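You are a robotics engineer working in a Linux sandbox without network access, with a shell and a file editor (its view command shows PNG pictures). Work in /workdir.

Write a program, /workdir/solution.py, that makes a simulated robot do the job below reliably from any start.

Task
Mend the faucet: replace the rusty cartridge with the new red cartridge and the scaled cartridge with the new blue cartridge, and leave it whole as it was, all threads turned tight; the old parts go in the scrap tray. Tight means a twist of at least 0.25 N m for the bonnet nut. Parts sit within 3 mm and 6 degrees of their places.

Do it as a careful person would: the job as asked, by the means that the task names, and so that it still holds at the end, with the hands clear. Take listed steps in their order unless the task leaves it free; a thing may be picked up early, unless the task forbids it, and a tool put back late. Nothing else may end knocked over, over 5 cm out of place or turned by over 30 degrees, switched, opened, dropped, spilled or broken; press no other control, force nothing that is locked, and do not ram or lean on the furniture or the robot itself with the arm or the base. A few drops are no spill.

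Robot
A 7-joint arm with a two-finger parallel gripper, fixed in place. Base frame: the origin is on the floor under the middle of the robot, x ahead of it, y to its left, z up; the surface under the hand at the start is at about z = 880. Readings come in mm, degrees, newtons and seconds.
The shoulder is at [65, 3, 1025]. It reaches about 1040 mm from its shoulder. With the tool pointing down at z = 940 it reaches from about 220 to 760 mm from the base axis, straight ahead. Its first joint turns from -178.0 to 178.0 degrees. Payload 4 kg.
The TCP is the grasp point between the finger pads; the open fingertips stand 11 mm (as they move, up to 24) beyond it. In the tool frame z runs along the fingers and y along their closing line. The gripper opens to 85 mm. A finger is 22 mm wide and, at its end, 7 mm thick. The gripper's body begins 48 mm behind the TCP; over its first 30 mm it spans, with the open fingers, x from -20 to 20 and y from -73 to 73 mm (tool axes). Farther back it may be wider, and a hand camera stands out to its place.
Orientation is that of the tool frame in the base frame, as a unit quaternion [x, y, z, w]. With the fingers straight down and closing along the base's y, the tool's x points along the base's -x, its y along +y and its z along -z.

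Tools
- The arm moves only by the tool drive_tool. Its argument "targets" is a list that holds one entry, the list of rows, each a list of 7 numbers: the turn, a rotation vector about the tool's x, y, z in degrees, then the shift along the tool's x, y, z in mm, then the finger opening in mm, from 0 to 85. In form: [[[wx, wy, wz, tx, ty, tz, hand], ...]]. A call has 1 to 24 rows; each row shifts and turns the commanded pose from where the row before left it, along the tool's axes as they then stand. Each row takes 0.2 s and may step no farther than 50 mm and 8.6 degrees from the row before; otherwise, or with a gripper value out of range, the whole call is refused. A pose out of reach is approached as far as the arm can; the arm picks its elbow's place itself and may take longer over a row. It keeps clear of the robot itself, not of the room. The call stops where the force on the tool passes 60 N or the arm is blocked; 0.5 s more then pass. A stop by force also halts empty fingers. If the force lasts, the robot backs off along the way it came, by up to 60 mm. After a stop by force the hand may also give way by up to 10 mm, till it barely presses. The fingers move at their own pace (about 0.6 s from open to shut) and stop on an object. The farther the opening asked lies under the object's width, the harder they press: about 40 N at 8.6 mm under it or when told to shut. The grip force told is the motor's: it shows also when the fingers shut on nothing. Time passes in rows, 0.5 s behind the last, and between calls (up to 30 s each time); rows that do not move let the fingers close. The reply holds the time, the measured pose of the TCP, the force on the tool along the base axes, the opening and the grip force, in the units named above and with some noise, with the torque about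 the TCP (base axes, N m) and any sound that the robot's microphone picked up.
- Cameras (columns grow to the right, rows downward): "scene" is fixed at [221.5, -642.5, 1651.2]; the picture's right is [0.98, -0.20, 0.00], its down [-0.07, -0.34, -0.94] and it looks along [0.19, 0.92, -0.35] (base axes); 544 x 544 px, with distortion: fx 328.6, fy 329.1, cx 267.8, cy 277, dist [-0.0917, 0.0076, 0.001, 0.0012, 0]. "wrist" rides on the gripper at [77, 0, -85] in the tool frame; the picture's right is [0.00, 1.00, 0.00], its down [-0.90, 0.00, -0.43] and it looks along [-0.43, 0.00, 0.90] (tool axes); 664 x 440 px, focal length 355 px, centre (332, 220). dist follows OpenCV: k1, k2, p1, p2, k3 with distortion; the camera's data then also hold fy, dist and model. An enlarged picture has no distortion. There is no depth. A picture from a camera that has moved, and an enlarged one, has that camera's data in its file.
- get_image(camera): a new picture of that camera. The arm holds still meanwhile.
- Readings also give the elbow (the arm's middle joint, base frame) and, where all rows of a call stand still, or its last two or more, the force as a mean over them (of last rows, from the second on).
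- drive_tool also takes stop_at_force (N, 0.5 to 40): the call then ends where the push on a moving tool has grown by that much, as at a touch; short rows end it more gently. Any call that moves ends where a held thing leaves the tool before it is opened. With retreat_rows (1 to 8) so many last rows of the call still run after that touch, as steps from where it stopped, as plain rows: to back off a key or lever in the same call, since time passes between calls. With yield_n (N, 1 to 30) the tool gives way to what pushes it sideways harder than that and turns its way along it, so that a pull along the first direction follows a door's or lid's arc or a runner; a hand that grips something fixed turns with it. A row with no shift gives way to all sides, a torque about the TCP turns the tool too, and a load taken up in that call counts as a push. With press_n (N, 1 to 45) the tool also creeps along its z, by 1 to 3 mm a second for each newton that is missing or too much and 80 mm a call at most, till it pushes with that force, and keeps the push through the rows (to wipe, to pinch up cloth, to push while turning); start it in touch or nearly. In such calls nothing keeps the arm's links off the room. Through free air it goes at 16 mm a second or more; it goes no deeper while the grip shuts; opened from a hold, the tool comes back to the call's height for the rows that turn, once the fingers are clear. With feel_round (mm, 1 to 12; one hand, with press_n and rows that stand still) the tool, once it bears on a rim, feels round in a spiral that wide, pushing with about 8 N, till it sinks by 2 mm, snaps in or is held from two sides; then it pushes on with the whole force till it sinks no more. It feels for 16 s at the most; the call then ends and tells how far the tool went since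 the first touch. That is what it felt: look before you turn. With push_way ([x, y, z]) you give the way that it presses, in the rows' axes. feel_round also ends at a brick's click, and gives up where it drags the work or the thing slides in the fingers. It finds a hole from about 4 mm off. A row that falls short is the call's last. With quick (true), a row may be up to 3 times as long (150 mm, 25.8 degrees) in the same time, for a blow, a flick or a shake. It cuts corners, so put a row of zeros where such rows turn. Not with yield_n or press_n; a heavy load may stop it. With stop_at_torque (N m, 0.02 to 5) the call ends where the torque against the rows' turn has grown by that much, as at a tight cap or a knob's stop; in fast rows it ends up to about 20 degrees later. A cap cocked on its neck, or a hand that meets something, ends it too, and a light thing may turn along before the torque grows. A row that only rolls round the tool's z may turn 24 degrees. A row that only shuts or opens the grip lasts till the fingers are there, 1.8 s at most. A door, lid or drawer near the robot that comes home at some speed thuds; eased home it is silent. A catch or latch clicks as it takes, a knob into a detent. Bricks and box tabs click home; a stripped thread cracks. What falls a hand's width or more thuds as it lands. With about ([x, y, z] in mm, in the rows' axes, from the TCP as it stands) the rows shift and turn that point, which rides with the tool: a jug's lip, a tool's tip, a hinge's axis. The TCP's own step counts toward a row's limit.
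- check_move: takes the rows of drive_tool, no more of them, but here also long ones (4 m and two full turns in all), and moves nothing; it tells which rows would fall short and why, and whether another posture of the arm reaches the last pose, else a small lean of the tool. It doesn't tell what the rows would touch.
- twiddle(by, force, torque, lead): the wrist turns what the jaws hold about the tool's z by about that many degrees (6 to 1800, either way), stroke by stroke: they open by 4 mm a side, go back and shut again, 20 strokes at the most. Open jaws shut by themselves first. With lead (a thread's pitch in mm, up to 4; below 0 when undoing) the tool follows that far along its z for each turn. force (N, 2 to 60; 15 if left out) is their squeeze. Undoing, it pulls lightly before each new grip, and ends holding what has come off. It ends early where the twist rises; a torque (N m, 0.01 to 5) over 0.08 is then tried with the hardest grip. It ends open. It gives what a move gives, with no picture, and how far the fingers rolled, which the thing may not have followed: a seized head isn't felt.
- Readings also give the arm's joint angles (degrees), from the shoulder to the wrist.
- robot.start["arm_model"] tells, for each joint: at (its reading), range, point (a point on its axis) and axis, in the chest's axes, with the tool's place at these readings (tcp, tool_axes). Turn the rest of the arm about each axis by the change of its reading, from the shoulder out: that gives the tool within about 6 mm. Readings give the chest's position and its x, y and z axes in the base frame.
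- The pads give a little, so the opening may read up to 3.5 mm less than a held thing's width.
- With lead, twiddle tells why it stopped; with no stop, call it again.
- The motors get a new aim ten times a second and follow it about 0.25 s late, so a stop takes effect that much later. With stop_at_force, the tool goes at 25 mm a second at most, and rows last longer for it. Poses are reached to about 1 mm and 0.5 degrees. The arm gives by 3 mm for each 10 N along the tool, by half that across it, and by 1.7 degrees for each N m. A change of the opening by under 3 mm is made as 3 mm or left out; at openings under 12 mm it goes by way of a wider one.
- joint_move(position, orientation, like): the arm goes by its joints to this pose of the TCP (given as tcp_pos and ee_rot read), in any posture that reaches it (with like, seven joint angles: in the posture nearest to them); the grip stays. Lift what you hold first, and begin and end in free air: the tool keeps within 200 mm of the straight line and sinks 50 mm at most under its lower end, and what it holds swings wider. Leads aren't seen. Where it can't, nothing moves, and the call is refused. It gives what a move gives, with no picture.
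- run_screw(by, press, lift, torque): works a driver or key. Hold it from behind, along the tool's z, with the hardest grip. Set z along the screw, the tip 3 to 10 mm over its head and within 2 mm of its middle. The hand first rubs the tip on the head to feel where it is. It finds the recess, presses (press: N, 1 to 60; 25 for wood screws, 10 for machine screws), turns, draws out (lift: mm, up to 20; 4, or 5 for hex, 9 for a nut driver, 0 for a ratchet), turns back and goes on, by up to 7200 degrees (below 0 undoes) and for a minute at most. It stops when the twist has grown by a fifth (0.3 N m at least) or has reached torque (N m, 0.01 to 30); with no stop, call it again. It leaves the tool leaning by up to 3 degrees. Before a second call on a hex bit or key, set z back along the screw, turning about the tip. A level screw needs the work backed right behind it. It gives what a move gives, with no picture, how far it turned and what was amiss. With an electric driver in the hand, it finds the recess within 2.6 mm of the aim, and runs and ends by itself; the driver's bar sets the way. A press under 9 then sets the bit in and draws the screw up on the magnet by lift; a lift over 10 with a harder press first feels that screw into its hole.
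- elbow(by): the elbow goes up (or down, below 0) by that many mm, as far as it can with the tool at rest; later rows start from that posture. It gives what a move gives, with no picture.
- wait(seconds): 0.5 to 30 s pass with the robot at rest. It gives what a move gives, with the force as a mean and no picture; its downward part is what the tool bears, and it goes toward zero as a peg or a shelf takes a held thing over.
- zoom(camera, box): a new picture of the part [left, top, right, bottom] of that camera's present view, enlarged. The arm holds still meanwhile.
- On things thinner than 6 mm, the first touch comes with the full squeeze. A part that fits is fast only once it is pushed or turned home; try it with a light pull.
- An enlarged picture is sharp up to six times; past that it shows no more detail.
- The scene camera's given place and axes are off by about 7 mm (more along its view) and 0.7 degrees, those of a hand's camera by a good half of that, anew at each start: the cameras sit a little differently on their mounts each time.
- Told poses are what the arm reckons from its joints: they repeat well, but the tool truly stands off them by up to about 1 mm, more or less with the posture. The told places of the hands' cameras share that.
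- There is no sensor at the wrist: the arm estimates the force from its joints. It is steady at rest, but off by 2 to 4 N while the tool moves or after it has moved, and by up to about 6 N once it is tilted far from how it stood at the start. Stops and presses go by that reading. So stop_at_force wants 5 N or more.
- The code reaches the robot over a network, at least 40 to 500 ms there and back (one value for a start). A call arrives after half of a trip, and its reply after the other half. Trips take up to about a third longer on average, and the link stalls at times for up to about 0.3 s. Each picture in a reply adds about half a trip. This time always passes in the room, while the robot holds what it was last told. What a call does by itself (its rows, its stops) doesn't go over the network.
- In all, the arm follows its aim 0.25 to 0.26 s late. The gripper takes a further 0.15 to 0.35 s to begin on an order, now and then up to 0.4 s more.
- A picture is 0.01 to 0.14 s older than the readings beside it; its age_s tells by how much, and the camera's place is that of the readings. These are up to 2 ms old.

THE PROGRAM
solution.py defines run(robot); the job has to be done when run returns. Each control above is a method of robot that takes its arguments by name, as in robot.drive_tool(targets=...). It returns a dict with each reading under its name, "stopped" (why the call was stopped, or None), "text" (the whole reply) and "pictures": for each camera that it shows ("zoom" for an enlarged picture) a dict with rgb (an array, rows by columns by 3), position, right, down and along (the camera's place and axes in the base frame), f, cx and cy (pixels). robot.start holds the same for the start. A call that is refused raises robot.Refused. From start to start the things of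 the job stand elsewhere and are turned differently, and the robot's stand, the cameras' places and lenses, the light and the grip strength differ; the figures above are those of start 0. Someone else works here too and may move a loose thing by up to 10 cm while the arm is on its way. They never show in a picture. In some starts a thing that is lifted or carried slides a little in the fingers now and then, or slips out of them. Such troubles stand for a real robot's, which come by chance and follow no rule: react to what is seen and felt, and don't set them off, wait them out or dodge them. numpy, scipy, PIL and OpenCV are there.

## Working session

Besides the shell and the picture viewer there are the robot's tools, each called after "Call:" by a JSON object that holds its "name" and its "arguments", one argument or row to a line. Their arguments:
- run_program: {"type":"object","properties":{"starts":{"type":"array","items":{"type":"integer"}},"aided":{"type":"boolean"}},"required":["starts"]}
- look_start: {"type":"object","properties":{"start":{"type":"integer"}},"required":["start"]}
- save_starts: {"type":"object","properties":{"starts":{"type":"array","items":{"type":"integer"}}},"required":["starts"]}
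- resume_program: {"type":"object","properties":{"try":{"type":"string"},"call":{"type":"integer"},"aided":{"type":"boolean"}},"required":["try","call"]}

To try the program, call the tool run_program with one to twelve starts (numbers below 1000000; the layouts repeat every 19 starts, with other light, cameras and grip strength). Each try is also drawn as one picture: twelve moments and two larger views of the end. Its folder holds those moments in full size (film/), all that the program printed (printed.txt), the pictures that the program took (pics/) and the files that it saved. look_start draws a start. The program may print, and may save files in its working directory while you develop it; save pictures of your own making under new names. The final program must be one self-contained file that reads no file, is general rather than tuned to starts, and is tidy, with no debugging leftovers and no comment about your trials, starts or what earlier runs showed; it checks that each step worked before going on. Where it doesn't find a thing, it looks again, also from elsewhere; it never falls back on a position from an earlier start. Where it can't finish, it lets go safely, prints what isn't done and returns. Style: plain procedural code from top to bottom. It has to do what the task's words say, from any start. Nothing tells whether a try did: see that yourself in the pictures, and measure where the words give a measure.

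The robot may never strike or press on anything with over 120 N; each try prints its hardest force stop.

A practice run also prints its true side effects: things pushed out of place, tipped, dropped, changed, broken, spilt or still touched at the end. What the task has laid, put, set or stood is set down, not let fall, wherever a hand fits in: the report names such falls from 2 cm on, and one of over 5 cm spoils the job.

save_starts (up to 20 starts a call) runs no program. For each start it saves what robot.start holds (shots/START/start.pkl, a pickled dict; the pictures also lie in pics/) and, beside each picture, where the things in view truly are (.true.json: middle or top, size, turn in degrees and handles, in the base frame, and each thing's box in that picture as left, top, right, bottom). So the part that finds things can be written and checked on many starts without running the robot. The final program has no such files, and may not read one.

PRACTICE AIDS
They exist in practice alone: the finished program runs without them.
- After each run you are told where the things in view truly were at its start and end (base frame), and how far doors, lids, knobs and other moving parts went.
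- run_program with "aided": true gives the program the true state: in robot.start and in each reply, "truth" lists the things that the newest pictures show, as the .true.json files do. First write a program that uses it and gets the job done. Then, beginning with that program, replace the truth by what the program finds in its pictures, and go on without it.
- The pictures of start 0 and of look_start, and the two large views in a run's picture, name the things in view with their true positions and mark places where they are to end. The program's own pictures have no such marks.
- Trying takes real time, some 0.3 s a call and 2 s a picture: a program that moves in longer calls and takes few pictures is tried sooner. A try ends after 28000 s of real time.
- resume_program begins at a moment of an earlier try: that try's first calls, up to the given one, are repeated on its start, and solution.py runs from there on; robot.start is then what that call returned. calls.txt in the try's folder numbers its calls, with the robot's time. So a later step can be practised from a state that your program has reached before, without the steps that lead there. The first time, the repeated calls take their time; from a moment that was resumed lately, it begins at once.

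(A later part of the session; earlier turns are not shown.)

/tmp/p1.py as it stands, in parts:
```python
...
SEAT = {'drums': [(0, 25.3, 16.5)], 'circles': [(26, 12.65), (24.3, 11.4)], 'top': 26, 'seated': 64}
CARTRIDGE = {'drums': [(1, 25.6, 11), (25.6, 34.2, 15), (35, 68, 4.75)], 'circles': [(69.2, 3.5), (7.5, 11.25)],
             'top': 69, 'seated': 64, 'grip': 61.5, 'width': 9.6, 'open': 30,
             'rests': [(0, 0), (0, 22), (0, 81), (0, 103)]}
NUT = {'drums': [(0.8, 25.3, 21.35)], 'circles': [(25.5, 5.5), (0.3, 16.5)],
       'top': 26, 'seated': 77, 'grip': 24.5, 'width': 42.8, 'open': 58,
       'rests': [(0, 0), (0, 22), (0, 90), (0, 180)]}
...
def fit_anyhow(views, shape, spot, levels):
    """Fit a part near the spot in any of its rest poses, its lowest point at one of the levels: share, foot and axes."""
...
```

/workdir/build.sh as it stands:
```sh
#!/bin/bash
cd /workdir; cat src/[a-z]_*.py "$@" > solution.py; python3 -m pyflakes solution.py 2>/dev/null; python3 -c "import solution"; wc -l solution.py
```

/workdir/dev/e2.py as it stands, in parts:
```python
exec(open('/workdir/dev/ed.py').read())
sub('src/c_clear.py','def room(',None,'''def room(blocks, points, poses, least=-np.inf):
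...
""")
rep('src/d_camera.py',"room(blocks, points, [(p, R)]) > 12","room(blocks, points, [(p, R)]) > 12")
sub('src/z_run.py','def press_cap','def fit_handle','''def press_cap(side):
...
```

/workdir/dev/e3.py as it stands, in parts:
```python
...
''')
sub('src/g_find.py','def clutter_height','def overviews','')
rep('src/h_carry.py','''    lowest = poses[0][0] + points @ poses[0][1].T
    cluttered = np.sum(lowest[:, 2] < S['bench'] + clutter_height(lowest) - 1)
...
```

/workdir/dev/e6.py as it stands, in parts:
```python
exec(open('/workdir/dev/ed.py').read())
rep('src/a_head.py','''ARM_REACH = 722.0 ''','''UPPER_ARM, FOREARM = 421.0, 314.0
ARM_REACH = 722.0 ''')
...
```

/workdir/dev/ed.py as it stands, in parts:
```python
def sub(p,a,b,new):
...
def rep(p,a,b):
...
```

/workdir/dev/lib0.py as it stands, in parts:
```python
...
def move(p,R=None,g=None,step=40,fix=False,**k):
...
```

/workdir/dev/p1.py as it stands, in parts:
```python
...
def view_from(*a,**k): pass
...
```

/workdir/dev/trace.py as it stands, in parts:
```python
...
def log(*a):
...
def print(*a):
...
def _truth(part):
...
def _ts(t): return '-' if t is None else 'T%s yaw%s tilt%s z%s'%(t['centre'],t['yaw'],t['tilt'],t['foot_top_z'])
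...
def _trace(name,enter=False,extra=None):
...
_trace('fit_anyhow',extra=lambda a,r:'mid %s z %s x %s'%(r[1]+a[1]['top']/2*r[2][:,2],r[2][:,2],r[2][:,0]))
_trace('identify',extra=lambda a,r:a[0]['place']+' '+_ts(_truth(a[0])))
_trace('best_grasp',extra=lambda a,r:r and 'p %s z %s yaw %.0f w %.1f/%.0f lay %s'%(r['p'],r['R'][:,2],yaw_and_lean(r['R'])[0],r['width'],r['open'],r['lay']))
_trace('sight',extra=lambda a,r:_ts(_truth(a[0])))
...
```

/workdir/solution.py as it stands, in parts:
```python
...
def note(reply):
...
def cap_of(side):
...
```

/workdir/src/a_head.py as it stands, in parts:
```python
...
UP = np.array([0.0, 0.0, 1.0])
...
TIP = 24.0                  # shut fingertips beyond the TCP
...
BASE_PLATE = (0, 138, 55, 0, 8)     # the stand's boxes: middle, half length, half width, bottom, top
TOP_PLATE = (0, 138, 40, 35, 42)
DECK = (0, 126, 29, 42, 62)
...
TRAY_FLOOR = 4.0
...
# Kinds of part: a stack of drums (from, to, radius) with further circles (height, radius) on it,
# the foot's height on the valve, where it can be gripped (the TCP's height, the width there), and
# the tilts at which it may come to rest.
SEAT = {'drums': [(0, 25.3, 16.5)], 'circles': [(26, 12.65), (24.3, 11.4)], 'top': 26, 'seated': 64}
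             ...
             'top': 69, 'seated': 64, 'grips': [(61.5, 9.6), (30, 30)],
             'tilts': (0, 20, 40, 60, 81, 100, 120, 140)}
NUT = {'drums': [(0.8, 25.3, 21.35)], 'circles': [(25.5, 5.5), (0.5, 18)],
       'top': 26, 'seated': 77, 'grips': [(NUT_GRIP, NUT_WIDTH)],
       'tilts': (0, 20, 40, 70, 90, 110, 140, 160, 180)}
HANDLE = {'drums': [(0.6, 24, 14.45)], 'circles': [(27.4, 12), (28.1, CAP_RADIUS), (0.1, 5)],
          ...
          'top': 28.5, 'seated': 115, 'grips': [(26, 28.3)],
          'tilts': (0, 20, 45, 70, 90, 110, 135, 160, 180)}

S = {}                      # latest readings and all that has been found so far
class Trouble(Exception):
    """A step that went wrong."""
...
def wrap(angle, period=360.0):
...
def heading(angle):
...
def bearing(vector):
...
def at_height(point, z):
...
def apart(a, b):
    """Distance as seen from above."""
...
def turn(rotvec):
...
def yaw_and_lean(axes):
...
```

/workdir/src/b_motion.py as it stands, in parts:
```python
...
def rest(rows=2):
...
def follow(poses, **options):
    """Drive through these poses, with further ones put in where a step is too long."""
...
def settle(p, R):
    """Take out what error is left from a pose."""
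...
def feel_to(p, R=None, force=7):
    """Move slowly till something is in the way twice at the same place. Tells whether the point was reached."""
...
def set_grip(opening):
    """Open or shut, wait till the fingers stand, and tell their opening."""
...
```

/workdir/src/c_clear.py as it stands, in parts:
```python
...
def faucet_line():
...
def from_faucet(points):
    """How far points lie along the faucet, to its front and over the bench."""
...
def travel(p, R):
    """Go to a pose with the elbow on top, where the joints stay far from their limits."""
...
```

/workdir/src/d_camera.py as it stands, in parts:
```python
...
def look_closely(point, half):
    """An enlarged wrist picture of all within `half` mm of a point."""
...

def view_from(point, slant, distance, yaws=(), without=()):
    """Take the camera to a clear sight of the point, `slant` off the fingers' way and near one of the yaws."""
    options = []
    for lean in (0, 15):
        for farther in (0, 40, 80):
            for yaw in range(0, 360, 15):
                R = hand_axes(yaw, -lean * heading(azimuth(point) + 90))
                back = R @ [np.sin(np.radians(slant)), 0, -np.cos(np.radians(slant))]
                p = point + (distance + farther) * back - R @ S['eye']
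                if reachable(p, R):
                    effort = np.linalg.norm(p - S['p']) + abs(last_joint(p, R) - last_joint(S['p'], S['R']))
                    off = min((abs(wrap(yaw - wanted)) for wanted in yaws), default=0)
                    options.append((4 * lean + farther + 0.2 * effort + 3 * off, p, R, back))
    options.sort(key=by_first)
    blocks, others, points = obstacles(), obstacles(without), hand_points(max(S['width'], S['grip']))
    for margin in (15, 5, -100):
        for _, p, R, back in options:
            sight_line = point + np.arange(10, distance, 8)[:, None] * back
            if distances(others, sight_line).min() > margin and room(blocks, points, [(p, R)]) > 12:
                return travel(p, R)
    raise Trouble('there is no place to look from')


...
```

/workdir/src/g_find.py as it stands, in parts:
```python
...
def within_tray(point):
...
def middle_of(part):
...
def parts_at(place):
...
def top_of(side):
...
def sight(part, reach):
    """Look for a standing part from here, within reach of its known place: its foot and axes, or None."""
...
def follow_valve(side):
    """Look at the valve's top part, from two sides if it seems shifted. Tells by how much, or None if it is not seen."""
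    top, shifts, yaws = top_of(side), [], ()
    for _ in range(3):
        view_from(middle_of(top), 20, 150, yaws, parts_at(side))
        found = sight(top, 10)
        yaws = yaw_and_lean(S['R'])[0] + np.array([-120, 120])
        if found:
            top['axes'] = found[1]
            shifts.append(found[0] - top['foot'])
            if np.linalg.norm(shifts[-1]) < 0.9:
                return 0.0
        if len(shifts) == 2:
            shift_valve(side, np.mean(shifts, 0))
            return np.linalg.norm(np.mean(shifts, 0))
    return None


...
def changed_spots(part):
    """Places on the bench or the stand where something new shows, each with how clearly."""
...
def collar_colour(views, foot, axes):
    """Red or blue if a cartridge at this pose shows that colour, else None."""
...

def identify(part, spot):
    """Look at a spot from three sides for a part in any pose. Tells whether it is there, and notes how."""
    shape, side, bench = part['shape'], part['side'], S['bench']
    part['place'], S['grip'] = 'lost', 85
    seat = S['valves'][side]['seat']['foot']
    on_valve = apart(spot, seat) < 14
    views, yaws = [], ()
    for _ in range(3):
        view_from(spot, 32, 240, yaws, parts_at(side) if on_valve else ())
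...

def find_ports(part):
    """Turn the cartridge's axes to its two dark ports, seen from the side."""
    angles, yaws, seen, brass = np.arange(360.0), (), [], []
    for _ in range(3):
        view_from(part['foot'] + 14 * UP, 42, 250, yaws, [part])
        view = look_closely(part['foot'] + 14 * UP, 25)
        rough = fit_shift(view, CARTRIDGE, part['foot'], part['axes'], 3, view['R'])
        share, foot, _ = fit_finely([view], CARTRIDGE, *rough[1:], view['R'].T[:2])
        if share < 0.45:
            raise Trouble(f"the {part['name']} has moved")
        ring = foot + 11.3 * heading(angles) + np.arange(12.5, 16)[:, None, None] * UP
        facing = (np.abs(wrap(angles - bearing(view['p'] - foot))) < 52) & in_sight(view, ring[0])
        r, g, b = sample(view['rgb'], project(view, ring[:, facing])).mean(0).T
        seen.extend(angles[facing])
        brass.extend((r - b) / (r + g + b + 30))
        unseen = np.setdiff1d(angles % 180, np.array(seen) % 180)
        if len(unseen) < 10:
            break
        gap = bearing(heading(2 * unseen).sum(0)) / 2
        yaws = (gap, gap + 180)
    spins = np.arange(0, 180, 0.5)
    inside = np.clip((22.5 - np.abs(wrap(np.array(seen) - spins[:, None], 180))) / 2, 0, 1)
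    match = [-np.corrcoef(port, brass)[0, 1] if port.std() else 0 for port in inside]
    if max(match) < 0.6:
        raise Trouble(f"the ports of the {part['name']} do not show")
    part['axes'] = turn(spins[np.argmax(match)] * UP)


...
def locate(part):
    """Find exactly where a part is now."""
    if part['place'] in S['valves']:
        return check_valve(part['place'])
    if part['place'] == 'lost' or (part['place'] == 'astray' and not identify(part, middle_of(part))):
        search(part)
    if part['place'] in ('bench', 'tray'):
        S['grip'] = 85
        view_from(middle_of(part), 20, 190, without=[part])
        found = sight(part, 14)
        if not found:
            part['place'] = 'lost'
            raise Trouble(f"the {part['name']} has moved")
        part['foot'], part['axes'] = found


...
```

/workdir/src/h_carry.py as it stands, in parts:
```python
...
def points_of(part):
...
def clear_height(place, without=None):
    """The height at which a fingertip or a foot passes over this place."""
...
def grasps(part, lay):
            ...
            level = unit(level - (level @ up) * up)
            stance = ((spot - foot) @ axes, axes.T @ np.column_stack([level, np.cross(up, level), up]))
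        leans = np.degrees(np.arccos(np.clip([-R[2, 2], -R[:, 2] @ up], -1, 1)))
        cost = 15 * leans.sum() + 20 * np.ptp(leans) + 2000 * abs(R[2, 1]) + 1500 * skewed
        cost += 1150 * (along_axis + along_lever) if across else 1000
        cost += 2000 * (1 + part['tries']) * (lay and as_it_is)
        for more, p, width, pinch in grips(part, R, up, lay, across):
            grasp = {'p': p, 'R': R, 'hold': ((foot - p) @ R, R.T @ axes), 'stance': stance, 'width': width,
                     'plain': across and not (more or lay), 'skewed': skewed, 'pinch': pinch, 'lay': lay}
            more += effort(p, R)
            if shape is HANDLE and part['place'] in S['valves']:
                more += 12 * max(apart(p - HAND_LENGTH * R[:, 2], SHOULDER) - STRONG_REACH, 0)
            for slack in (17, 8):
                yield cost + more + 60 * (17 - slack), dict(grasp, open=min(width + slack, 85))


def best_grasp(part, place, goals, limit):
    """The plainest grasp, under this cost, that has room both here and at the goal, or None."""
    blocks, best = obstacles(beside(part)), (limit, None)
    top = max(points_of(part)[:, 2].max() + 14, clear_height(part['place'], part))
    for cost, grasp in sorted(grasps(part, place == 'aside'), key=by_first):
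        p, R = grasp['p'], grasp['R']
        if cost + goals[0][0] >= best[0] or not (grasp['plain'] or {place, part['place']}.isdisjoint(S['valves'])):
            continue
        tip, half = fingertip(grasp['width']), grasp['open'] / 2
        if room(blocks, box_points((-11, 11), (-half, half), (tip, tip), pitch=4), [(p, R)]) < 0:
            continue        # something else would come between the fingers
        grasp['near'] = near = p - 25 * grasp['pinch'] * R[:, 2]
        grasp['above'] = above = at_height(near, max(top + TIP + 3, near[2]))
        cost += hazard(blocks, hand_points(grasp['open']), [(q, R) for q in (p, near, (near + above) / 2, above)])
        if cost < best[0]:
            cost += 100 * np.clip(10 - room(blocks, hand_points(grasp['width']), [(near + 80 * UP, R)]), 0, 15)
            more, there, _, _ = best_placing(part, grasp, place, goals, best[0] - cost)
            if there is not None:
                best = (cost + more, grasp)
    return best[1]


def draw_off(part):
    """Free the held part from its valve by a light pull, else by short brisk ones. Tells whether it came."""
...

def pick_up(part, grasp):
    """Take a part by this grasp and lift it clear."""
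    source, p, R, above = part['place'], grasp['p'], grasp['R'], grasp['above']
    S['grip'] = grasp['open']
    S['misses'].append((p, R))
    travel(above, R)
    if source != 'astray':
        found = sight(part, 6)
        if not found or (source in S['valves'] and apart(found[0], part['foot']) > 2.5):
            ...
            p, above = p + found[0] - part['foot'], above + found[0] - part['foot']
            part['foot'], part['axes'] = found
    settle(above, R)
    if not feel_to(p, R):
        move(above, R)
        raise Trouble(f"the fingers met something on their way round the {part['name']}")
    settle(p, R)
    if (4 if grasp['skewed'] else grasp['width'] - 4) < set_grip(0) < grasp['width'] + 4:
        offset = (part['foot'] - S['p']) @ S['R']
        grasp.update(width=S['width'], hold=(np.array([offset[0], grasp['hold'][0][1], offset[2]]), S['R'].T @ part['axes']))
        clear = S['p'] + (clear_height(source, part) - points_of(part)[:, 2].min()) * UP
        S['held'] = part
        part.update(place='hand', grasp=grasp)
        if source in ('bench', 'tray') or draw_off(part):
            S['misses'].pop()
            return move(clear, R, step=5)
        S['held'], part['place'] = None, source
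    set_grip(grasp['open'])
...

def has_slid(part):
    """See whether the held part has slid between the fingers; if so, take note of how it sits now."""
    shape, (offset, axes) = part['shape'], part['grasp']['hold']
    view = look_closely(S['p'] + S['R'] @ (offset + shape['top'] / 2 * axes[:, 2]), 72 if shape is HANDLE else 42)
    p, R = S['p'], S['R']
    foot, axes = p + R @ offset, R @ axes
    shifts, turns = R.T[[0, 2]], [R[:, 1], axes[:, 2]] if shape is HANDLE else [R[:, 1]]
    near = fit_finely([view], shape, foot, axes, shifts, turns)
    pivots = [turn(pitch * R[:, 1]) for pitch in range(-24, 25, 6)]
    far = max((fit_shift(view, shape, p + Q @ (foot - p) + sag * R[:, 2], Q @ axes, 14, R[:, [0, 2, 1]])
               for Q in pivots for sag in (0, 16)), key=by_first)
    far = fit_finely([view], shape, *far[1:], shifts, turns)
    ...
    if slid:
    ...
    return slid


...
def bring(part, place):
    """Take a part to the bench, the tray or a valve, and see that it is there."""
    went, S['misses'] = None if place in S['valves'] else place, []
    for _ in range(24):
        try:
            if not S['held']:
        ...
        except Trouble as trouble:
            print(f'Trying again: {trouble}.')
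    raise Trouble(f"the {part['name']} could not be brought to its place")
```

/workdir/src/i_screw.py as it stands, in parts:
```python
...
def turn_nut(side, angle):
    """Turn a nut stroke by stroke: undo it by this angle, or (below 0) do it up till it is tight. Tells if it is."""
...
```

```bash
cd /workdir && cat > /tmp/e1.py <<'EOF'
exec(open('/workdir/dev/ed.py').read())
rep('src/d_camera.py','''def view_from(point, slant, distance, yaws=(), without=()):
    """Take the camera to a clear sight of the point, `slant` off the fingers' way and near one of the yaws."""
''','''def view_from(point, slant, distance, yaws=(), without=(), used=()):
    """Take the camera to a clear sight of the point, `slant` off the fingers' way: near one of the yaws, or far from
    the used ones. Tells the yaw."""
''')
rep('src/d_camera.py','''                    off = min((abs(wrap(yaw - wanted)) for wanted in yaws), default=0)
''','''                    off = min((abs(wrap(yaw - wanted)) for wanted in yaws), default=0)
                    off += 120 - min([abs(wrap(yaw - other)) for other in used] + [120])
''')
rep('src/d_camera.py','''                return travel(p, R)
''','''                travel(p, R)
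                return yaw_and_lean(R)[0]
''')
rep('src/g_find.py','''    top, shifts, yaws = top_of(side), [], ()
    for _ in range(3):
        view_from(middle_of(top), 20, 150, yaws, parts_at(side))
        found = sight(top, 10)
        yaws = yaw_and_lean(S['R'])[0] + np.array([-120, 120])
''','''    top, shifts, used = top_of(side), [], []
    for _ in range(3):
        used.append(view_from(middle_of(top), 20, 150, without=parts_at(side), used=used))
        found = sight(top, 10)
''')
sub('src/g_find.py','def identify(part, spot):','def find_ports','''def resting_levels(shape, spot):
    """The heights at which a part may rest at this spot, other than on a valve."""
    along, front, height = from_faucet(spot)
    if height > TOP_PLATE[4]:
        return S['bench'] + np.linspace(DECK[3], DECK[4], 5)
    if abs(along) < BASE_PLATE[1] + 22 and abs(front) < BASE_PLATE[2] + 22:
        return S['bench'] + np.linspace(0, BASE_PLATE[4], 3)
    return [S['bench'] + TRAY_FLOOR * within_tray(spot)]


def examine(part, spot):
    """Look at a spot from three sides for a part in any pose: how well it fits, its foot and its axes."""
    shape, side = part['shape'], part['side']
    on_valve = apart(spot, S['valves'][side]['seat']['foot']) < 14
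    S['grip'], views, used = 85, [], []
    for _ in range(3):
        used.append(view_from(spot, 32, 240, without=parts_at(side) if on_valve else (), used=used))
        views.append(dict(look_closely(spot, 80), doubt=0.7))
    levels = S['bench'] + shape['seated'] + np.arange(0, 55 if shape is NUT else 31, 3)
    share, foot, axes = fit_anyhow(views, shape, spot, levels if on_valve else resting_levels(shape, spot))
    others = [other for other in S['parts'] if other['place'] != 'lost' and (other['shape'] is shape or not on_valve)]
    taken = any(np.linalg.norm(middle_of(other) - foot - shape['top'] / 2 * axes[:, 2]) < 16 for other in others)
    if taken or (shape is CARTRIDGE and collar_colour(views, foot, axes) != part['colour']):
        share = 0.0
    return share / shape['plain'], foot, axes


def take_note(part, foot, axes):
    """Note a part's pose, and whether it stands upright on its valve, on the bench or in the tray."""
    seat, upright = S['valves'][part['side']]['seat']['foot'], turn(bearing(axes[:, 0]) * UP)
    part.update(foot=foot, axes=axes, place='astray')
    if axes[2, 2] > 0.992 and apart(foot, seat) < 2.5:
        part.update(foot=at_height(seat, foot[2]), axes=upright, place=part['side'])
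    elif axes[2, 2] > 0.992 and within_tray(foot):
        part.update(foot=at_height(foot, S['bench'] + TRAY_FLOOR), axes=upright, place='tray')
    elif axes[2, 2] > 0.992 and foot[2] < S['bench'] + 5:
        part.update(foot=at_height(foot, S['bench']), axes=upright, place='bench')


def search(part):
    """Find a part that is not standing where it was left: where it last lay, on its valve, or where the bench has changed."""
    last, fits = middle_of(part), []
    astray, part['place'] = part['place'] == 'astray', 'lost'
    if astray:
        fits.append(examine(part, last))
    if not fits or fits[0][0] < 0.8:
        on_valve = S['valves'][part['side']]['seat']['foot'] + (part['shape']['seated'] - SEAT['seated'] + 25) * UP
        spots = changed_spots(part) + [(0.6 if apart(last, on_valve) < 60 else 0.2, on_valve)]
        for _, spot in sorted(spots, key=lambda entry: apart(entry[1], last) / 1500 - entry[0]):
            fits.append(examine(part, spot))
            if fits[-1][0] > 1:
                break
    share, foot, axes = max(fits, key=by_first)
    if share < 0.7:
        raise Trouble(f"the {part['name']} is not to be seen")
    take_note(part, foot, axes)


''')
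rep('src/g_find.py','''    if part['place'] == 'lost' or (part['place'] == 'astray' and not identify(part, middle_of(part))):
''','''    if part['place'] in ('lost', 'astray'):
''')
EOF
python3 /tmp/e1.py; cat dev/p5.py dev/p6.py dev/env.py dev/p1.py
```

```text
"collect identify triples from any runs"
exec(open('/workdir/dev/env.py').read())
C=[]
def collect(run,hot,cold):
    P=f'/workdir/runs/{run}/pics/'
    def load(n):
        v=view_of(data.pic(glob.glob(P+'%03d_*.png'%n)[0])); p,R=hand_in(v); v['reading']=(p,R); S['width']=85
        return on_hand(v,p,R,S['mount'])
    S.update(mount=np.zeros(6),bench=879.9,eye=np.array([77.,0,-85]),eye_offset=np.zeros(3),eye_axes=np.column_stack([[0,1,0],[-.9031,0,-.4295],[-.4295,0,.9031]]))
    fs=sorted((int(os.path.basename(f).split('_')[0]),f) for f in glob.glob(P+'*.json'))
    zs=[]
    for n,f in fs:
        d=json.load(open(f)); A=np.column_stack([d['right'],d['down'],d['along']]); R=A@S['eye_axes'].T
        zs.append((n,'zoom' in f,np.array(d['position']),R@[np.sin(np.radians(32)),0,-np.cos(np.radians(32))],d['f']))
    T=[]; i=0
    while i<len(zs)-2:
        t=zs[i:i+3]; ok=None
        if all(z[1] for z in t):
            import itertools
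            for ds in itertools.product((240,280,320),repeat=3):
                pts=np.array([z[2]-d*z[3] for z,d in zip(t,ds)])
                if np.ptp(pts,axis=0).max()<7 and all(abs(z[4]/(440/160*d)-1)<0.12 for z,d in zip(t,ds)): ok=pts.mean(0)
        if ok is None: i+=1
        else:
            if all(np.linalg.norm(ok-s)>9 for _,s in T): T.append(([z[0] for z in t],ok))
            i+=3
    if not T: return
    if hot is None:
        v=load([n for n,f in fs if 'wrist' in f and n>3][0]); g=guess_faucet(view_of(data.pic(P+'002_scene.png')))+guess_faucet(view_of(data.pic(P+'003_wrist.png')))
        hot=find_disc(v,g[0][0],CAP_RADIUS,'red',60)[:2]; cold=find_disc(v,g[0][1],CAP_RADIUS,'blue',60)[:2]
    build_faucet(np.array([*hot,0.]),np.array([*cold,0.])); sg=[]
    for n in [n for n,f in fs if 5<n<56 and 'wrist' in f]:
        v=load(n)
        for i,side in enumerate(S['valves']):
            c=find_disc(v,cap_of(side),CAP_RADIUS,S['valves'][side]['colour'],25)
            if c is not None: sg.append((i,v,project(v,c)))
    print(run,len(T),len(sg),round(fit_mount(sg),2))
    for ks,spot in T: C.append(dict(run=run,n=ks[-1],views=[load(k) for k in ks],spot=spot,bench=S['bench'],caps=(cap_of('hot'),cap_of('cold')),loc=from_faucet(spot)))
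for d in sorted(glob.glob('/workdir/runs/04[7]*')+glob.glob('/workdir/runs/05[4678]*')):
    if os.path.exists(d+'/pics/002_scene.png'):
        try: collect(os.path.basename(d),None,None)
        except Exception as e: print(d,repr(e))
pickle.dump(C,open('/tmp/idcases.pkl','wb')); print(len(C))
ims=[]
for k,c in enumerate(C):
    v=c['views'][0]; im=v['rgb'].copy(); u=project(v,c['spot']); cv2.circle(im,(int(u[0]),int(u[1])),66,(0,255,0),2)
    ims.append(label(cv2.resize(im[:,112:552],(200,200),interpolation=cv2.INTER_AREA),'%d %s z%.0f'%(k,c['run'][-4:],c['loc'][2])))
sheet(ims,10,'/tmp/a.png')
import sys,glob,pickle,time,os
exec(''.join(open(f).read() for f in sorted(glob.glob('/workdir/src/[a-y]_*.py'))))
np.set_printoptions(precision=2,suppress=True,linewidth=200)
C=pickle.load(open('/tmp/idcases.pkl','rb')); doubt=float(sys.argv[1]); out={}
L=[('H',1,[0,4,5,6,15,16,17,20,21,22,25,34,35]),('C',1,[1,2,3,11,12,13,18,19]),('N',1,[8,9,10,14,23]),('H',0,[26,27,32,33,36,37,41,42,44,45,46,48]),('N',0,[40,41,42,44,45,46,47,48,49,51,36,37])]
for sh,pos,ks in L:
    row=[]; t=time.process_time()
    for k in ks:
        c=C[k]; shape={'H':HANDLE,'C':CARTRIDGE,'N':NUT}[sh]; a,f,h=c['loc']
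        lv=c['bench']+np.array([42,47,52,57,62] if h>45 else [0,4,8] if abs(f)<75 and abs(a)<160 else [0])
        vs=[dict(v,doubt=doubt) for v in c['views']]
        r=fit_anyhow(vs,shape,c['spot'],lv); out[sh,k]=r
        row.append('%d:%.2f/%.0f'%(k,r[0],np.degrees(np.arccos(r[2][2,2]))))
    print(doubt,sh,pos,' '.join(row),'cpu %.0f'%((time.process_time()-t)/len(ks)),flush=True)
pickle.dump(out,open('/tmp/id_%s.pkl'%sys.argv[1],'wb'))
import sys,glob,pickle,json; sys.path.insert(0,'/workdir/dev')
from PIL import Image
import data
exec(''.join(open(f).read() for f in sorted(glob.glob('/workdir/src/[a-y]_*.py'))))
np.set_printoptions(precision=2,suppress=True,linewidth=200)
M0=np.array([-0.22+0.08,-0.17-0.08,-0.69,0.48,-0.83,-0.58])
S.update(mount=M0,bench=880.0,held=None,tray=None,grip=85,width=85,p=np.zeros(3),R=np.eye(3))
def sheet(ims,cols,out='/workdir/v/z.png',maxw=2000):
    h=max(i.shape[0] for i in ims); w=max(i.shape[1] for i in ims)
    W=np.zeros((h*((len(ims)+cols-1)//cols),w*cols,3),np.uint8)
    for k,i in enumerate(ims): W[h*(k//cols):h*(k//cols)+i.shape[0],w*(k%cols):w*(k%cols)+i.shape[1]]=i if i.ndim==3 else i[...,None]
    if W.shape[1]>maxw: W=cv2.resize(W,(maxw,W.shape[0]*maxw//W.shape[1]),interpolation=cv2.INTER_AREA)
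    Image.fromarray(W).save(out)
def draw(v,shape,foot,axes,im=None,col=(0,255,0),k=1):
    im=cv2.resize(v['rgb'],None,fx=k,fy=k,interpolation=cv2.INTER_CUBIC) if im is None else im
    pts,_=seen_outline(v,shape,foot,axes)
    for u in project(v,pts): cv2.circle(im,(int((u[0]+.5)*k*16-8),int((u[1]+.5)*k*16-8)),20,col,-1,cv2.LINE_AA,4)
    return im
def label(im,t): cv2.putText(im,t,(3,16),0,0.55,(0,0,0),3); cv2.putText(im,t,(3,16),0,0.55,(0,255,255),1); return im
import os
if os.path.exists('/workdir/v/z.png'): os.remove('/workdir/v/z.png')
def shot(run,n):
    "picture n of a traced run, with its state"
    M=pickle.load(open(f'/workdir/runs/{run}/meta.pkl','rb')); m=M[n]
    S.update(eye=m['eye'],eye_axes=m['eye_axes'],eye_offset=m['eye_offset'],mount=m['mount'],bench=m['bench'],p=m['p'],R=m['R'],width=m['width'],parts=m['parts'])
    f=sorted(glob.glob(f'/workdir/runs/{run}/pics/*.png'),key=lambda f:int(os.path.basename(f).split('_')[0]))[-len(M):][list(M).index(n)]
    for q in m['parts']+([m['held']] if m['held'] else []):
        q['shape']={26:NUT if 'rests' in q['shape'] or 'grip' in q['shape'] else SEAT,69:CARTRIDGE,28.5:HANDLE}[q['shape']['top']]
    v=view_of(data.pic(f)) if 'scene' in f else wrist_view(data.pic(f)); m['p'],m['R']=S['p'],S['R']
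    return v,m
import sys,glob,pickle,time,os
src=sys.argv[1]
exec(''.join(open(f).read() for f in sorted(glob.glob(f'/workdir/{src}/[a-y]_*.py'))))
np.set_printoptions(precision=1,suppress=True,linewidth=200)
def load(run,n):
    S.clear(); S.update(pickle.loads(pickle.load(open(f'/workdir/runs/{run}/snap.pkl','rb'))[n]))
    S['clutter']=pickle.load(open(f'/workdir/runs/{run}/clutter.pkl','rb'))
    for q in S['parts']: q['shape']={26:NUT if 'rests' in q['shape'] else SEAT,69:CARTRIDGE,28.5:HANDLE}[q['shape']['top']]
    S['misses']=[]
def view_from(*a,**k): pass
def free_bench(near):
    grid=level_grid(on_faucet(0,-135),300,2)
    bare=(clutter_height(grid)<4)&(grid[...,0]*0==0)
    return grid[0,0],2*cv2.distanceTransform(bare.astype(np.uint8),cv2.DIST_L2,5)
def stand_dist(pts):
    a,f,h=((pts-on_faucet(0,0))@turn(faucet_line()*UP)).T
    d=[]
    for m,hl,hw,lo,hi in ((0,138,55,-9,8),(0,138,40,38.5,42),(0,126,29,42,62),(135,3,39,8,40),(-135,3,39,8,40),(101.6,9,9,16,100),(-101.6,9,9,16,100),(0,14,14,62,150)):
        e=np.stack([abs(a-m)-hl,abs(f)-hw,np.maximum(lo-h,h-hi)]); d.append(np.where(e.max(0)>0,np.linalg.norm(np.maximum(e,0),axis=0),e.max(0)))
    return np.min(d)
def dense(shape):
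    P=[]
    for a,b,r in rods(shape):
        ring=r*heading(np.arange(0,360,20.))@turn(swing(UP,unit(b-a))).T
        P+=[m+ring for m in np.linspace(a,b,12)]
    return np.vstack(P)
FLAT={'handle':[(0,0),(80,90),(-80,90),(80,90),(-80,90),(0,155)],'nut':[(0,0),(0,90),(0,180)],'new':[(0,81)]}
def sample_pose(rng,key,shape,kind):
    D=dense(shape)
    for _ in range(20000):
        spin,tilt=FLAT[key][rng.integers(len(FLAT[key]))]
        if kind=='prop':
            spin,tilt=(rng.choice([-1,1])*rng.uniform(100,170),90) if key=='handle' else (0,rng.choice([20,160,70,110]) if key=='nut' else rng.uniform(35,75))
        ax=Rotation.from_euler('zyz',[spin,tilt,rng.uniform(0,360)],degrees=True).as_matrix()
        side=-1 if rng.random()<0.8 else 1
        front=rng.uniform(44,55) if kind=='ledge' else rng.uniform(0,26) if kind=='deck' else rng.uniform(55,100)
        c=on_faucet(rng.uniform(-130,130),side*front)
        lev={'ledge':8,'deck':62}.get(kind,0)
        foot=at_height(c-ax[:,2]*(14 if key!='new' else 24),S['bench']+lev+0.05-(D@ax.T)[:,2].min())
        d=stand_dist(foot+D@ax.T)
        if d>0 and d<(1.5 if kind=='prop' else 8): return foot,ax
    return None
res={}
runs=['057_start1200','057_start1206','057_start1307','057_start1308','057_start1310','057_start1312']
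N=int(sys.argv[2])
for key in os.environ.get('K','handle,nut,new').split(','):
  for kind in os.environ.get('W','beside,ledge,prop,deck').split(','):
    out=[]; t=time.process_time()
    for k in range(N):
        load(runs[k%6],112); rng=np.random.default_rng(k)
        V=S['valves']['hot' if k%4<2 else 'cold']; part=V[key]
        V['handle']['place']='lost'
        if key!='handle': V['nut']['place']='lost'
        ps=sample_pose(rng,key,part['shape'],kind)
        if ps is None: out.append('.'); continue
        part.update(foot=ps[0],axes=ps[1],place='astray',tries=0)
        r='X'
        for goal,limit in stages(part,'bench'):
            g=best_grasp(part,goal,bench_goals(part,goal=='aside'),limit)
            if g:
                sp=room(obstacles([part]),hand_points(g['open']),[(g['p'],g['R'])])
                r=('t' if g.get('pinch') else goal[0]); r=r.upper() if sp<3.5 else r; break
        if r=='X' and len(sys.argv)>3: print('  X',k,(middle_of(part)-on_faucet(0,0))@turn(faucet_line()*UP),'z',part['axes'][:,2]@turn(faucet_line()*UP),'x',part['axes'][:,0]@turn(faucet_line()*UP))
        out.append(r)
    print(key,kind,''.join(out),'fail',out.count('X'),'cpu %.1f'%((time.process_time()-t)/N),flush=True)
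```

```bash
cd /workdir && cat > /tmp/e2.py <<'EOF'
exec(open('/workdir/dev/ed.py').read())
rep('src/g_find.py',"share / shape['plain']","share / shape['share']")
rep('src/g_find.py',"    if height > TOP_PLATE[4]:\n","    if height > TOP_PLATE[4] + 3:\n")
rep('src/a_head.py',"""# the foot's height on the valve, where it can be gripped (the TCP's height, the width there), and
# the tilts at which it may come to rest.""","""# the foot's height on the valve, where it can be gripped (the TCP's height, the width there), the
# tilts at which it may come to rest, and the share of its outline that makes sure of it at any tilt.""")
rep('src/a_head.py',"'tilts': (0, 20, 40, 60, 81, 100, 120, 140)}","'tilts': (0, 20, 40, 60, 81, 100, 120, 140), 'share': 0.4}")
rep('src/a_head.py',"'tilts': (0, 20, 40, 70, 90, 110, 140, 160, 180)}","'tilts': (0, 20, 40, 70, 90, 110, 140, 160, 180), 'share': 0.42}")
rep('src/a_head.py',"'tilts': (0, 20, 45, 70, 90, 110, 135, 160, 180)}","'tilts': (0, 20, 45, 70, 90, 110, 135, 160, 180), 'share': 0.3}")
sub('src/h_carry.py','def pick_up(part, grasp):','def has_slid','''def way_out(part):
    """The shift that takes a part out from under the stand's top plate."""
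    along, front, height = from_faucet(points_of(part))
    low = (np.abs(along) < TOP_PLATE[1]) & (height < TOP_PLATE[3] + 3)
    depth = np.max(TOP_PLATE[2] + 5 - np.abs(front[low]), initial=0)
    return depth * np.sign(front.mean()) * heading(faucet_line() + 90)


def reach_round(part, way, R):
    """Feel along the way to where the open fingers are round the part; go back if they meet something."""
    settle(way[0], R)
    for count, point in enumerate(way[1:]):
        if not feel_to(point, R):
            follow([(passed, R) for passed in way[count::-1]])
            raise Trouble(f"the fingers met something on their way round the {part['name']}")
    settle(way[-1], R)


def pick_up(part, grasp):
    """Take a part by this grasp and lift it clear."""
    source, way, R = part['place'], grasp['way'], grasp['R']
    S['grip'] = grasp['open']
    S['misses'].append((grasp['p'], R))
    travel(way[0], R)
    if source != 'astray':
        found = sight(part, 6)
        if not found or (source in S['valves'] and apart(found[0], part['foot']) > 2.5):
            raise Trouble(f"the {part['name']} has moved")
        if source not in S['valves']:
            way = way + found[0] - part['foot']
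            part['foot'], part['axes'] = found
    reach_round(part, way, R)
    if (4 if grasp['unsure'] else grasp['width'] - 4) < set_grip(0) < grasp['width'] + 4:
        offset = (part['foot'] - S['p']) @ R
        grasp.update(width=S['width'], hold=(np.array([offset[0], grasp['hold'][0][1], offset[2]]), S['R'].T @ part['axes']))
        out = way_out(part) * (source == 'astray')
        clear = S['p'] + out + (clear_height(source, part) - points_of(part)[:, 2].min()) * UP
        S['held'] = part
        part.update(place='hand', grasp=grasp)
        if out.any():
            feel_to(S['p'] + out + UP, force=10)
        if source in ('bench', 'tray') or draw_off(part):
            S['misses'].pop()
            return move(clear, R, step=5)
        S['held'], part['place'] = None, source
    set_grip(grasp['open'])
    follow([(point, R) for point in way[-2::-1]])
    if part['shape'] is NUT and source in S['valves']:
        turn_nut(source, 360)
    raise Trouble(f"the {part['name']} did not come along")


''')
rep('src/h_carry.py',"(part['foot'] - S['p']) @ R\n        grasp.update","(part['foot'] - S['p']) @ S['R']\n        grasp.update")
rep('src/h_carry.py',"""        grasp['near'] = near = p - 25 * grasp['pinch'] * R[:, 2]
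        grasp['above'] = above = at_height(near, max(top + TIP + 3, near[2]))
""","""        near = p - 25 * grasp['pinch'] * R[:, 2]
        above = at_height(near, max(top + TIP + 3, near[2]))
        grasp['way'] = np.array([above, near, p] if grasp['pinch'] else [above, p])
""")
rep('src/h_carry.py',"'skewed': skewed, 'pinch': pinch","'unsure': skewed or pinch, 'pinch': pinch")
rep('src/h_carry.py',"""    went, S['misses'] = None if place in S['valves'] else place, []
    for _ in range(24):
""","""    went, lost, S['misses'] = None if place in S['valves'] else place, 0, []
    for _ in range(30):
""")
rep('src/h_carry.py',"""            print(f'Trying again: {trouble}.')
    raise Trouble(f"the {part['name']} could not be brought""","""            lost = lost + 1 if part['place'] == 'lost' else 0
            if lost > 5:
                raise
            print(f'Trying again: {trouble}.')
    raise Trouble(f"the {part['name']} could not be brought""")
for f in ('dev/trace.py','dev/env.py'):
    rep(f,"if 'rests' in q['shape'] or","if 'rests' in q['shape'] or 'tilts' in q['shape'] or")
rep('dev/p1.py',"if 'rests' in q['shape'] else","if 'rests' in q['shape'] or 'tilts' in q['shape'] else")
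rep('dev/trace.py',"_trace('identify',extra=lambda a,r:a[0]['place']+' '+_ts(_truth(a[0])))","_trace('examine',extra=lambda a,r:_ts(_truth(a[0])))\n_trace('take_note',extra=lambda a,r:a[0]['place']+' mid %s z %s '%(middle_of(a[0]),a[0]['axes'][:,2])+'loc %s '%from_faucet(middle_of(a[0]))+_ts(_truth(a[0])))\n_trace('way_out')")
rep('dev/trace.py',"lay %s'%(r['p']","lay %s pinch %s'%(r['p']")
rep('dev/trace.py',"r['open'],r['lay']))","r['open'],r['lay'],r['pinch']))")
EOF
python3 /tmp/e2.py; cat dev/y9.py; cat dev/lg.sh dev/rl.sh dev/final.py; cat /tmp/unused.py
```

```text
def run(robot):
    S.update(robot=robot, mount=np.zeros(6), bench=880.0, grip=85, held=None, tray=None, valves={},
             misses=[], clutter=(np.zeros(3), np.zeros((2, 2), np.float32)))
    note(robot.start); print(robot.start['text'][:600])
    def show(r):
        print([(t['name'],t.get('centre')) for t in r.get('truth') or [] if 'nut' in t['name']], r['text'].partition('heard')[2][:80])
    for k in range(3): show(robot.get_image(camera='scene'))
    r=robot.get_image(camera='wrist'); show(r)
    lens = view_of(r['pictures']['wrist'])
    S.update(lens=lens, eye=(lens['p'] - S['p']) @ S['R'], eye_axes=S['R'].T @ lens['R'], eye_offset=np.zeros(3))
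    build_faucet(np.array([535., -287, 0]), np.array([391., -144, 0]))
    move(at_height(S['p'],1100))
    for along in (-70,70):
        for front,yaw in ((-170,-90),(190,90)):
            R=hand_axes(faucet_line()+yaw)@turn([0,-35,0])
            p=on_faucet(along,front*0.8,110)
            try:
                travel(p,R); show(robot.get_image(camera='wrist'))
            except Trouble as t: print(t)
    for yaw in (0,90,-90):
        for r_,az in ((300,20),(450,30),(250,-70)):
            try:
                travel(at_height(SHOULDER+r_*heading(az),1250),hand_axes(az+yaw)); show(robot.get_image(camera='wrist'))
            except Trouble as t: print(t)
#!/bin/bash
# compact log
grep -vE "^.{11} *(travel|fit_nearby|parking_goals|free_sweep|check_valve|put_down|pick_up)|force on the tool changed" /workdir/runs/$1/log.txt | sed -E 's/ +/ /g; s/drive_tool//; s/ax0.0\/0.0//g; s/cartridge/cart/g; s/bonnet //g' | cut -c1-${2:-200}
#!/bin/bash
# recovery log
bash /workdir/dev/lg.sh $1 ${2:-215} | sed -n "/${3:-DROPPED}/,\$p" | grep -vE "multi|inhand|collar_colour|feel_to.*True|draw_off|^ [0-9]+ [0-9]+ (bring|search) |follow_valve|fit_tray" | sed -E 's/\(\{\} \{\} \{\}\) \{\} \[[^]]*\] \[[^]]*\]//; s/ bench \[[0-9]+\]//; s/np.//g'
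import sys,glob,pickle,numpy as np
for run in sorted(glob.glob('/workdir/runs/'+sys.argv[1]),key=lambda r:int(r.split('start')[1])):
    M=pickle.load(open(run+'/meta.pkl','rb')); L={}; F={}
    for n,m in M.items():
        for t in m['truth'] or []:
            if 'centre' in t: L[t['name']]=t; F.setdefault(t['name'],t)
    w=lambda a:(a+90)%180-90
    st=L['faucet stand']
    print(run.split('/')[-1],'stand',np.array(st['centre'])-F['faucet stand']['centre'],' '.join('%s dyaw %+d z%d t%d|'%(k[:4],w(L[k]['yaw']-st['yaw']),L[k]['centre'][2],L[k]['tilt']) for k in ('red cartridge','blue cartridge','hot lever handle','cold lever handle') if k in L))
import ast,re,collections
src=open('solution.py').read()
t=ast.parse(src)
defs=[]
for n in t.body:
    if isinstance(n,(ast.FunctionDef,ast.ClassDef)): defs.append(n.name)
    elif isinstance(n,ast.Assign):
        for x in n.targets:
            for y in ast.walk(x):
                if isinstance(y,ast.Name): defs.append(y.id)
    elif isinstance(n,(ast.Import,ast.ImportFrom)):
        for a in n.names: defs.append((a.asname or a.name).split('.')[0])
loads=collections.Counter(n.id for n in ast.walk(t) if isinstance(n,ast.Name) and isinstance(n.ctx,ast.Load))
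print('unused', [d for d in defs if not loads[d]])
print('dups',[d for d,c in collections.Counter(defs).items() if c>1])
import builtins
for f in t.body:
    if isinstance(f,ast.FunctionDef):
        st={n.id for n in ast.walk(f) if isinstance(n,ast.Name) and isinstance(n.ctx,ast.Store)}
        args={a.arg for g in ast.walk(f) if isinstance(g,(ast.FunctionDef,ast.Lambda)) for a in g.args.args+g.args.kwonlyargs+([g.args.vararg] if g.args.vararg else [])+([g.args.kwarg] if g.args.kwarg else [])}
        inner={g.name for g in ast.walk(f) if isinstance(g,ast.FunctionDef)}|{h.name for h in ast.walk(f) if isinstance(h,ast.ExceptHandler) and h.name}
        ld={n.id for n in ast.walk(f) if isinstance(n,ast.Name) and isinstance(n.ctx,ast.Load)}
        u=[x for x in (st|args) if x not in ld and x!='_']
        und=[x for x in ld if x not in st|args|inner and x not in defs and not hasattr(builtins,x)]
        if u or und: print(f.name,'unused',u,'undefined',und)
```

```bash
cd /workdir && grep -l "slipped" runs/0[45]*/printed.txt | head -40; grep -h "slipped out" runs/0[2-5]*/log.txt | grep -v PRINT | grep -v bring | cut -c1-120 | awk '{print $4,$6,$7,$8}' | sort | uniq -c; grep -h "left the tool" runs/0[2-5]*/log.txt | cut -c1-230 | head -40; head -c 1500 runs/058_start1409/calls.txt
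```

```text
runs/044_start15/printed.txt
runs/044_start26/printed.txt
runs/045_start62/printed.txt
runs/046_start75/printed.txt
runs/046_start77/printed.txt
runs/047_start1205/printed.txt
runs/047_start1207/printed.txt
runs/047_start1209/printed.txt
runs/047_start1210/printed.txt
runs/054_start1308/printed.txt
runs/056_start1308/printed.txt
runs/057_start1200/printed.txt
runs/057_start1307/printed.txt
runs/057_start1308/printed.txt
runs/058_start1401/printed.txt
runs/058_start1408/printed.txt
runs/058_start1409/printed.txt
runs/058_start1410/printed.txt
      1 parking_goals cold bonnet nut
      1 pick_up cold handle slipped
      4 put_down blue cartridge slipped
      6 put_down cold bonnet nut
     12 put_down cold handle slipped
      2 put_down hot handle slipped
      4 put_down red cartridge slipped
      4 put_down rusty cartridge slipped
      2 put_down scaled cartridge slipped
      4 travel blue cartridge slipped
      7 travel cold bonnet nut
     12 travel cold handle slipped
      2 travel hot handle slipped
      4 travel red cartridge slipped
      4 travel rusty cartridge slipped
      2 travel scaled cartridge slipped
 549   828      > drive_tool {} stop: stopped in row 4: the held thing left the tool; the commanded pose is  [] [ 288.7   80.7 1039.4] F [2.4 1.  0.2] Tz -0.04 w 0.0 
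 225   338      > drive_tool {} stop: stopped in row 3: the held thing left the tool; the commanded pose is  [] [ 645.9  306.7 1051. ] F [ 0.6  1.  -0.9] Tz -0.07 w 0.0 
 306   553      > drive_tool {} stop: stopped in row 8: the held thing left the tool; the commanded pose is  [] [ 275.5 -133.5  991. ] F [ 0.5 -1.1  0.5] Tz -0.05 w 0.0 
 376   630      > drive_tool {} stop: stopped in row 18: the held thing left the tool; the commanded pose is ['heard: thud, thud'] [ 435.   252.2 1105. ] F [ 0.3 -1.1  0.4] Tz -0.16 w 0.0 
 225   347      > drive_tool {} stop: stopped in row 6: the held thing left the tool; the commanded pose is  [] [ 398.1 -244.9  992.4] F [ 0.4  0.  -0.4] Tz -0.09 w 58.4 
 765  1138      > drive_tool {} stop: stopped in row 6: the held thing left the tool; the commanded pose is  [] [ 380.9  104.3 1076.1] F [ 1.1  0.5 -0.1] Tz -0.24 w 0.0 
 635  1157      > drive_tool {} stop: stopped in row 4: the held thing left the tool; the commanded pose is  [] [ 368.9  146.4 1049.9] F [ 0.   0.1 -0.5] Tz 0.17 w 0.0 
 931  1420      > drive_tool {} stop: stopped in row 7: the held thing left the tool; the commanded pose is  [] [ 472.5  100.1 1075.4] F [ 1.6 -0.2 -0.2] Tz 0.25 w 0.0 
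1034  1603      > drive_tool {} stop: stopped in row 9: the held thing left the tool; the commanded pose is  ['heard: thud'] [ 472.7  131.  1106.3] F [0.1 0.2 0.8] Tz -0.03 w 0.0 
 402   536      > drive_tool {} stop: stopped in row 4: the held thing left the tool; the commanded pose is  ['heard: thud'] [ 361.7   69.2 1080.4] F [-0.4 -1.5  0.3] Tz 0.09 w 0.0 
 388   611      > drive_tool {} stop: stopped in row 4: the held thing left the tool; the commanded pose is  [] [ 580.5  105.  1004.4] F [-0.7 -1.3 -0.3] Tz 0.18 w 0.0 
 701  1063      > drive_tool {} stop: stopped in row 5: the held thing left the tool; the commanded pose is  [] [ 462.1  104.  1042.6] F [ 1.  -0.6  0.2] Tz 0.1 w 4.4 
 143   208      > drive_tool {} stop: stopped in row 3: the held thing left the tool; the commanded pose is  [] [589.2 195.4 921.1] F [-0.7 -0.1  0.2] Tz 0.1 w 0.0 
 480   866      > drive_tool {} stop: stopped in row 7: the held thing left the tool; the commanded pose is  ['heard: thud, thud'] [  55.2 -331.  1075. ] F [-0.3  0.9  0. ] Tz -0.09 w 0.0 
  51  1117      > drive_tool {} stop: stopped in row 2: the held thing left the tool; the commanded pose is  [] [492.  186.2 983.3] F [ 2.6  0.1 -1.2] Tz 0.54 w 30.8 
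 262   419      > drive_tool {} stop: stopped in row 7: the held thing left the tool; the commanded pose is  ['heard: thud'] [ 259.7   73.2 1123.5] F [-1.5 -0.4  0.1] Tz 0.27 w 0.0 
 734  1164      > drive_tool {} stop: stopped in row 4: the held thing left the tool; the commanded pose is  [] [ 300.2   -5.  1049.7] F [ 0.7  2.6 -1. ] Tz -0.3 w 0.0 
 897  1420      > drive_tool {} stop: stopped in row 6: the held thing left the tool; the commanded pose is  ['heard: thud'] [ 460.7   52.8 1072.7] F [ 0.7  1.3 -2.3] Tz -0.17 w 31.3 
1101  1772      > drive_tool {} stop: stopped in row 5: the held thing left the tool; the commanded pose is  [] [ 370.4   55.8 1023. ] F [ 1.3 -0.5 -1.6] Tz -0.07 w 0.0 
1141  1850      > drive_tool {} stop: stopped in row 7: the held thing left the tool; the commanded pose is  [] [450.4 -26.4 936.2] F [ 1.  -1.9 -2.5] Tz -0.26 w 21.6 
 320   487      > drive_tool {} stop: stopped in row 4: the held thing left the tool; the commanded pose is  [] [ 639.1  105.1 1050.4] F [ 0.7 -1.6 -0.1] Tz 0.11 w 0.0 
 389   606      > drive_tool {} stop: stopped in row 4: the held thing left the tool; the commanded pose is  [] [ 610.5   74.2 1050.8] F [ 1.6 -1.8  1.6] Tz 0.11 w 0.0 
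1 0.9 s drive_tool
2 1.2 s get_image
3 1.7 s get_image
4 5.2 s joint_move
5 5.4 s get_image
6 5.8 s get_image
7 9.1 s drive_tool
8 10.1 s drive_tool
9 10.3 s get_image
10 13.7 s drive_tool
11 14.7 s drive_tool
12 15.0 s get_image
13 16.9 s drive_tool
14 17.9 s drive_tool
15 18.1 s get_image
16 22.1 s drive_tool
17 23.0 s drive_tool
18 23.2 s get_image
19 27.2 s drive_tool
20 28.2 s drive_tool
21 28.5 s get_image
22 30.2 s drive_tool
23 31.1 s drive_tool
24 31.4 s get_image
25 35.4 s drive_tool
26 35.6 s get_image
27 39.6 s drive_tool
28 40.6 s drive_tool
29 40.8 s get_image
30 44.6 s drive_tool
31 44.9 s get_image
32 48.9 s drive_tool
33 49.9 s drive_tool
34 50.1 s get_image
35 54.1 s drive_tool
36 55.1 s drive_tool
37 55.4 s get_image
38 57.1 s elbow
39 60.9 s drive_tool
40 61.8 s drive_tool
41 63.0 s drive_tool
42 65.0 s drive_tool
43 66.4 s drive_tool
44 67.3 s drive_tool
45 70.7 s drive_tool
46 71.7 s drive_tool
47 72.7 s drive_tool
48 73.9 s drive_tool
49 75.9 s drive_tool
50 77.2 s drive_tool
51 78.1 s drive_tool
52 79.9 s drive_tool
53 81.0 s drive_tool
54 85.5 s drive_tool
55 86.5 s drive_tool
56 86.8 s get_image
57 89.3 s drive_tool
58 89.5 s get_image
59 91.7 s drive_tool
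60 92.6 s drive_tool
61 92.9 s get_image
62 95.4 s drive_tool
63 96.3 s drive_tool
64 96.6 s get_image
65 99.6 s drive_tool
66 99.8 s get_image
67 103.3 s drive_tool
68 104.3 s drive_tool
69 104.5 s get_image
70 109.7 s drive_tool
71 110.0 s get_image
72 112.3 s drive_tool
73 112.6 s zoom
74 114.4 
```

```bash
cd /workdir && cat > dev/y10.py <<'EOF'


# ======== practice only: let go of carried parts on purpose, to exercise the recovery
import random as _rd
_slip={'after':None,'rng':None,'done':set()}
_drive0=drive
def drive(rows,**o):
    if S['held'] and _slip['after'] is not None and not o:
        for k,row in enumerate(rows[:20]):
            _slip['after']-=np.linalg.norm(row[3:6])
            if _slip['after']<0:
                part,S['held'],_slip['after']=S['held'],None,None
                send=[[float(x) for x in r]+[float(S['grip']) if i<k else float(min(S['width']+16,85))] for i,r in enumerate(rows[:k+2])]
                note(S['robot'].drive_tool(targets=[send+[[0]*6+[send[-1][6]]]*2]))
                part.update(place='lost',foot=S['p']); S['grip']=send[-1][6]
                log('DROPPED',part['name'],from_faucet(S['p']))
                raise Trouble('dropped on purpose')
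    return _drive0(rows,**o)
_hover0=hover
def hover(part,place,goals):
    if _slip['rng'] is None: _slip['rng']=_rd.Random(int(1000*abs(cap_of('hot')[0])))
    r=_slip['rng']; key=(part['name'],place in S['valves'])
    if key not in _slip['done']:
        _slip['done'].add(key)
        if r.random()<_P[0]:
            d=apart(S['p'],goals[0][1]); f=r.random()**1.5
            _slip['after']=(0.95-0.7*f)*(d+60) if place in S['valves'] else f*d*0.7
    try: return _hover0(part,place,goals)
    finally: _slip['after']=None
_P=[0.5]
_ex0=examine; _cnt=[0]
def examine(part,spot):
    _cnt[0]+=1
    if _cnt[0]>14: raise RuntimeError('dev limit')
    return _ex0(part,spot)
_br0=bring
def bring(part,place):
    _cnt[0]=0
    return _br0(part,place)
EOF
./build.sh dev/trace.py dev/y10.py && python3 - <<'EOF'
import re
s=open('/workdir/solution.py').read().split('# ======== development')[0]
open('/tmp/solution.py','w').write(s)
print([ (i+1,len(l)) for i,l in enumerate(s.split('\n')) if len(l)>130])
EOF
cd /tmp && python3 /tmp/unused.py; cd /workdir; K=handle W=ledge,prop python3 dev/p1.py src 6
```

```text
2042 solution.py
[]
unused ['run']
dups []
resting_levels unused ['shape'] undefined []
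handle ledge atBXXT fail 2 cpu 2.7
handle prop ttatat fail 0 cpu 3.2
```

```bash
cd /workdir && sed -i 's/def resting_levels(shape, spot)/def resting_levels(spot)/; s/resting_levels(shape, spot)/resting_levels(spot)/' src/g_find.py && ./build.sh dev/trace.py dev/y10.py && K=handle W=ledge python3 dev/p1.py src 24 v
```

```text
2042 solution.py
  X 3 [-105.5   50.7   23. ] z [0.1 1.  0. ] x [ 1.  -0.1 -0.2]
  X 4 [27.7 44.9 23. ] z [-1.  -0.1 -0. ] x [-0.1  1.  -0.2]
  X 10 [ 3.4 45.9 23. ] z [0.3 1.  0. ] x [ 1.  -0.3 -0.2]
  X 13 [-16.   44.9  21.7] z [0. 0. 1.] x [-1.  -0.2  0. ]
  X 15 [-11.  -47.6  23. ] z [0.6 0.8 0. ] x [ 0.8 -0.6 -0.2]
  X 23 [ 39.9 -45.3  21.7] z [0. 0. 1.] x [ 0.8 -0.6  0. ]
handle ledge atBXXTAtTTXTTXTXTtTTTttX fail 6 cpu 3.2
```

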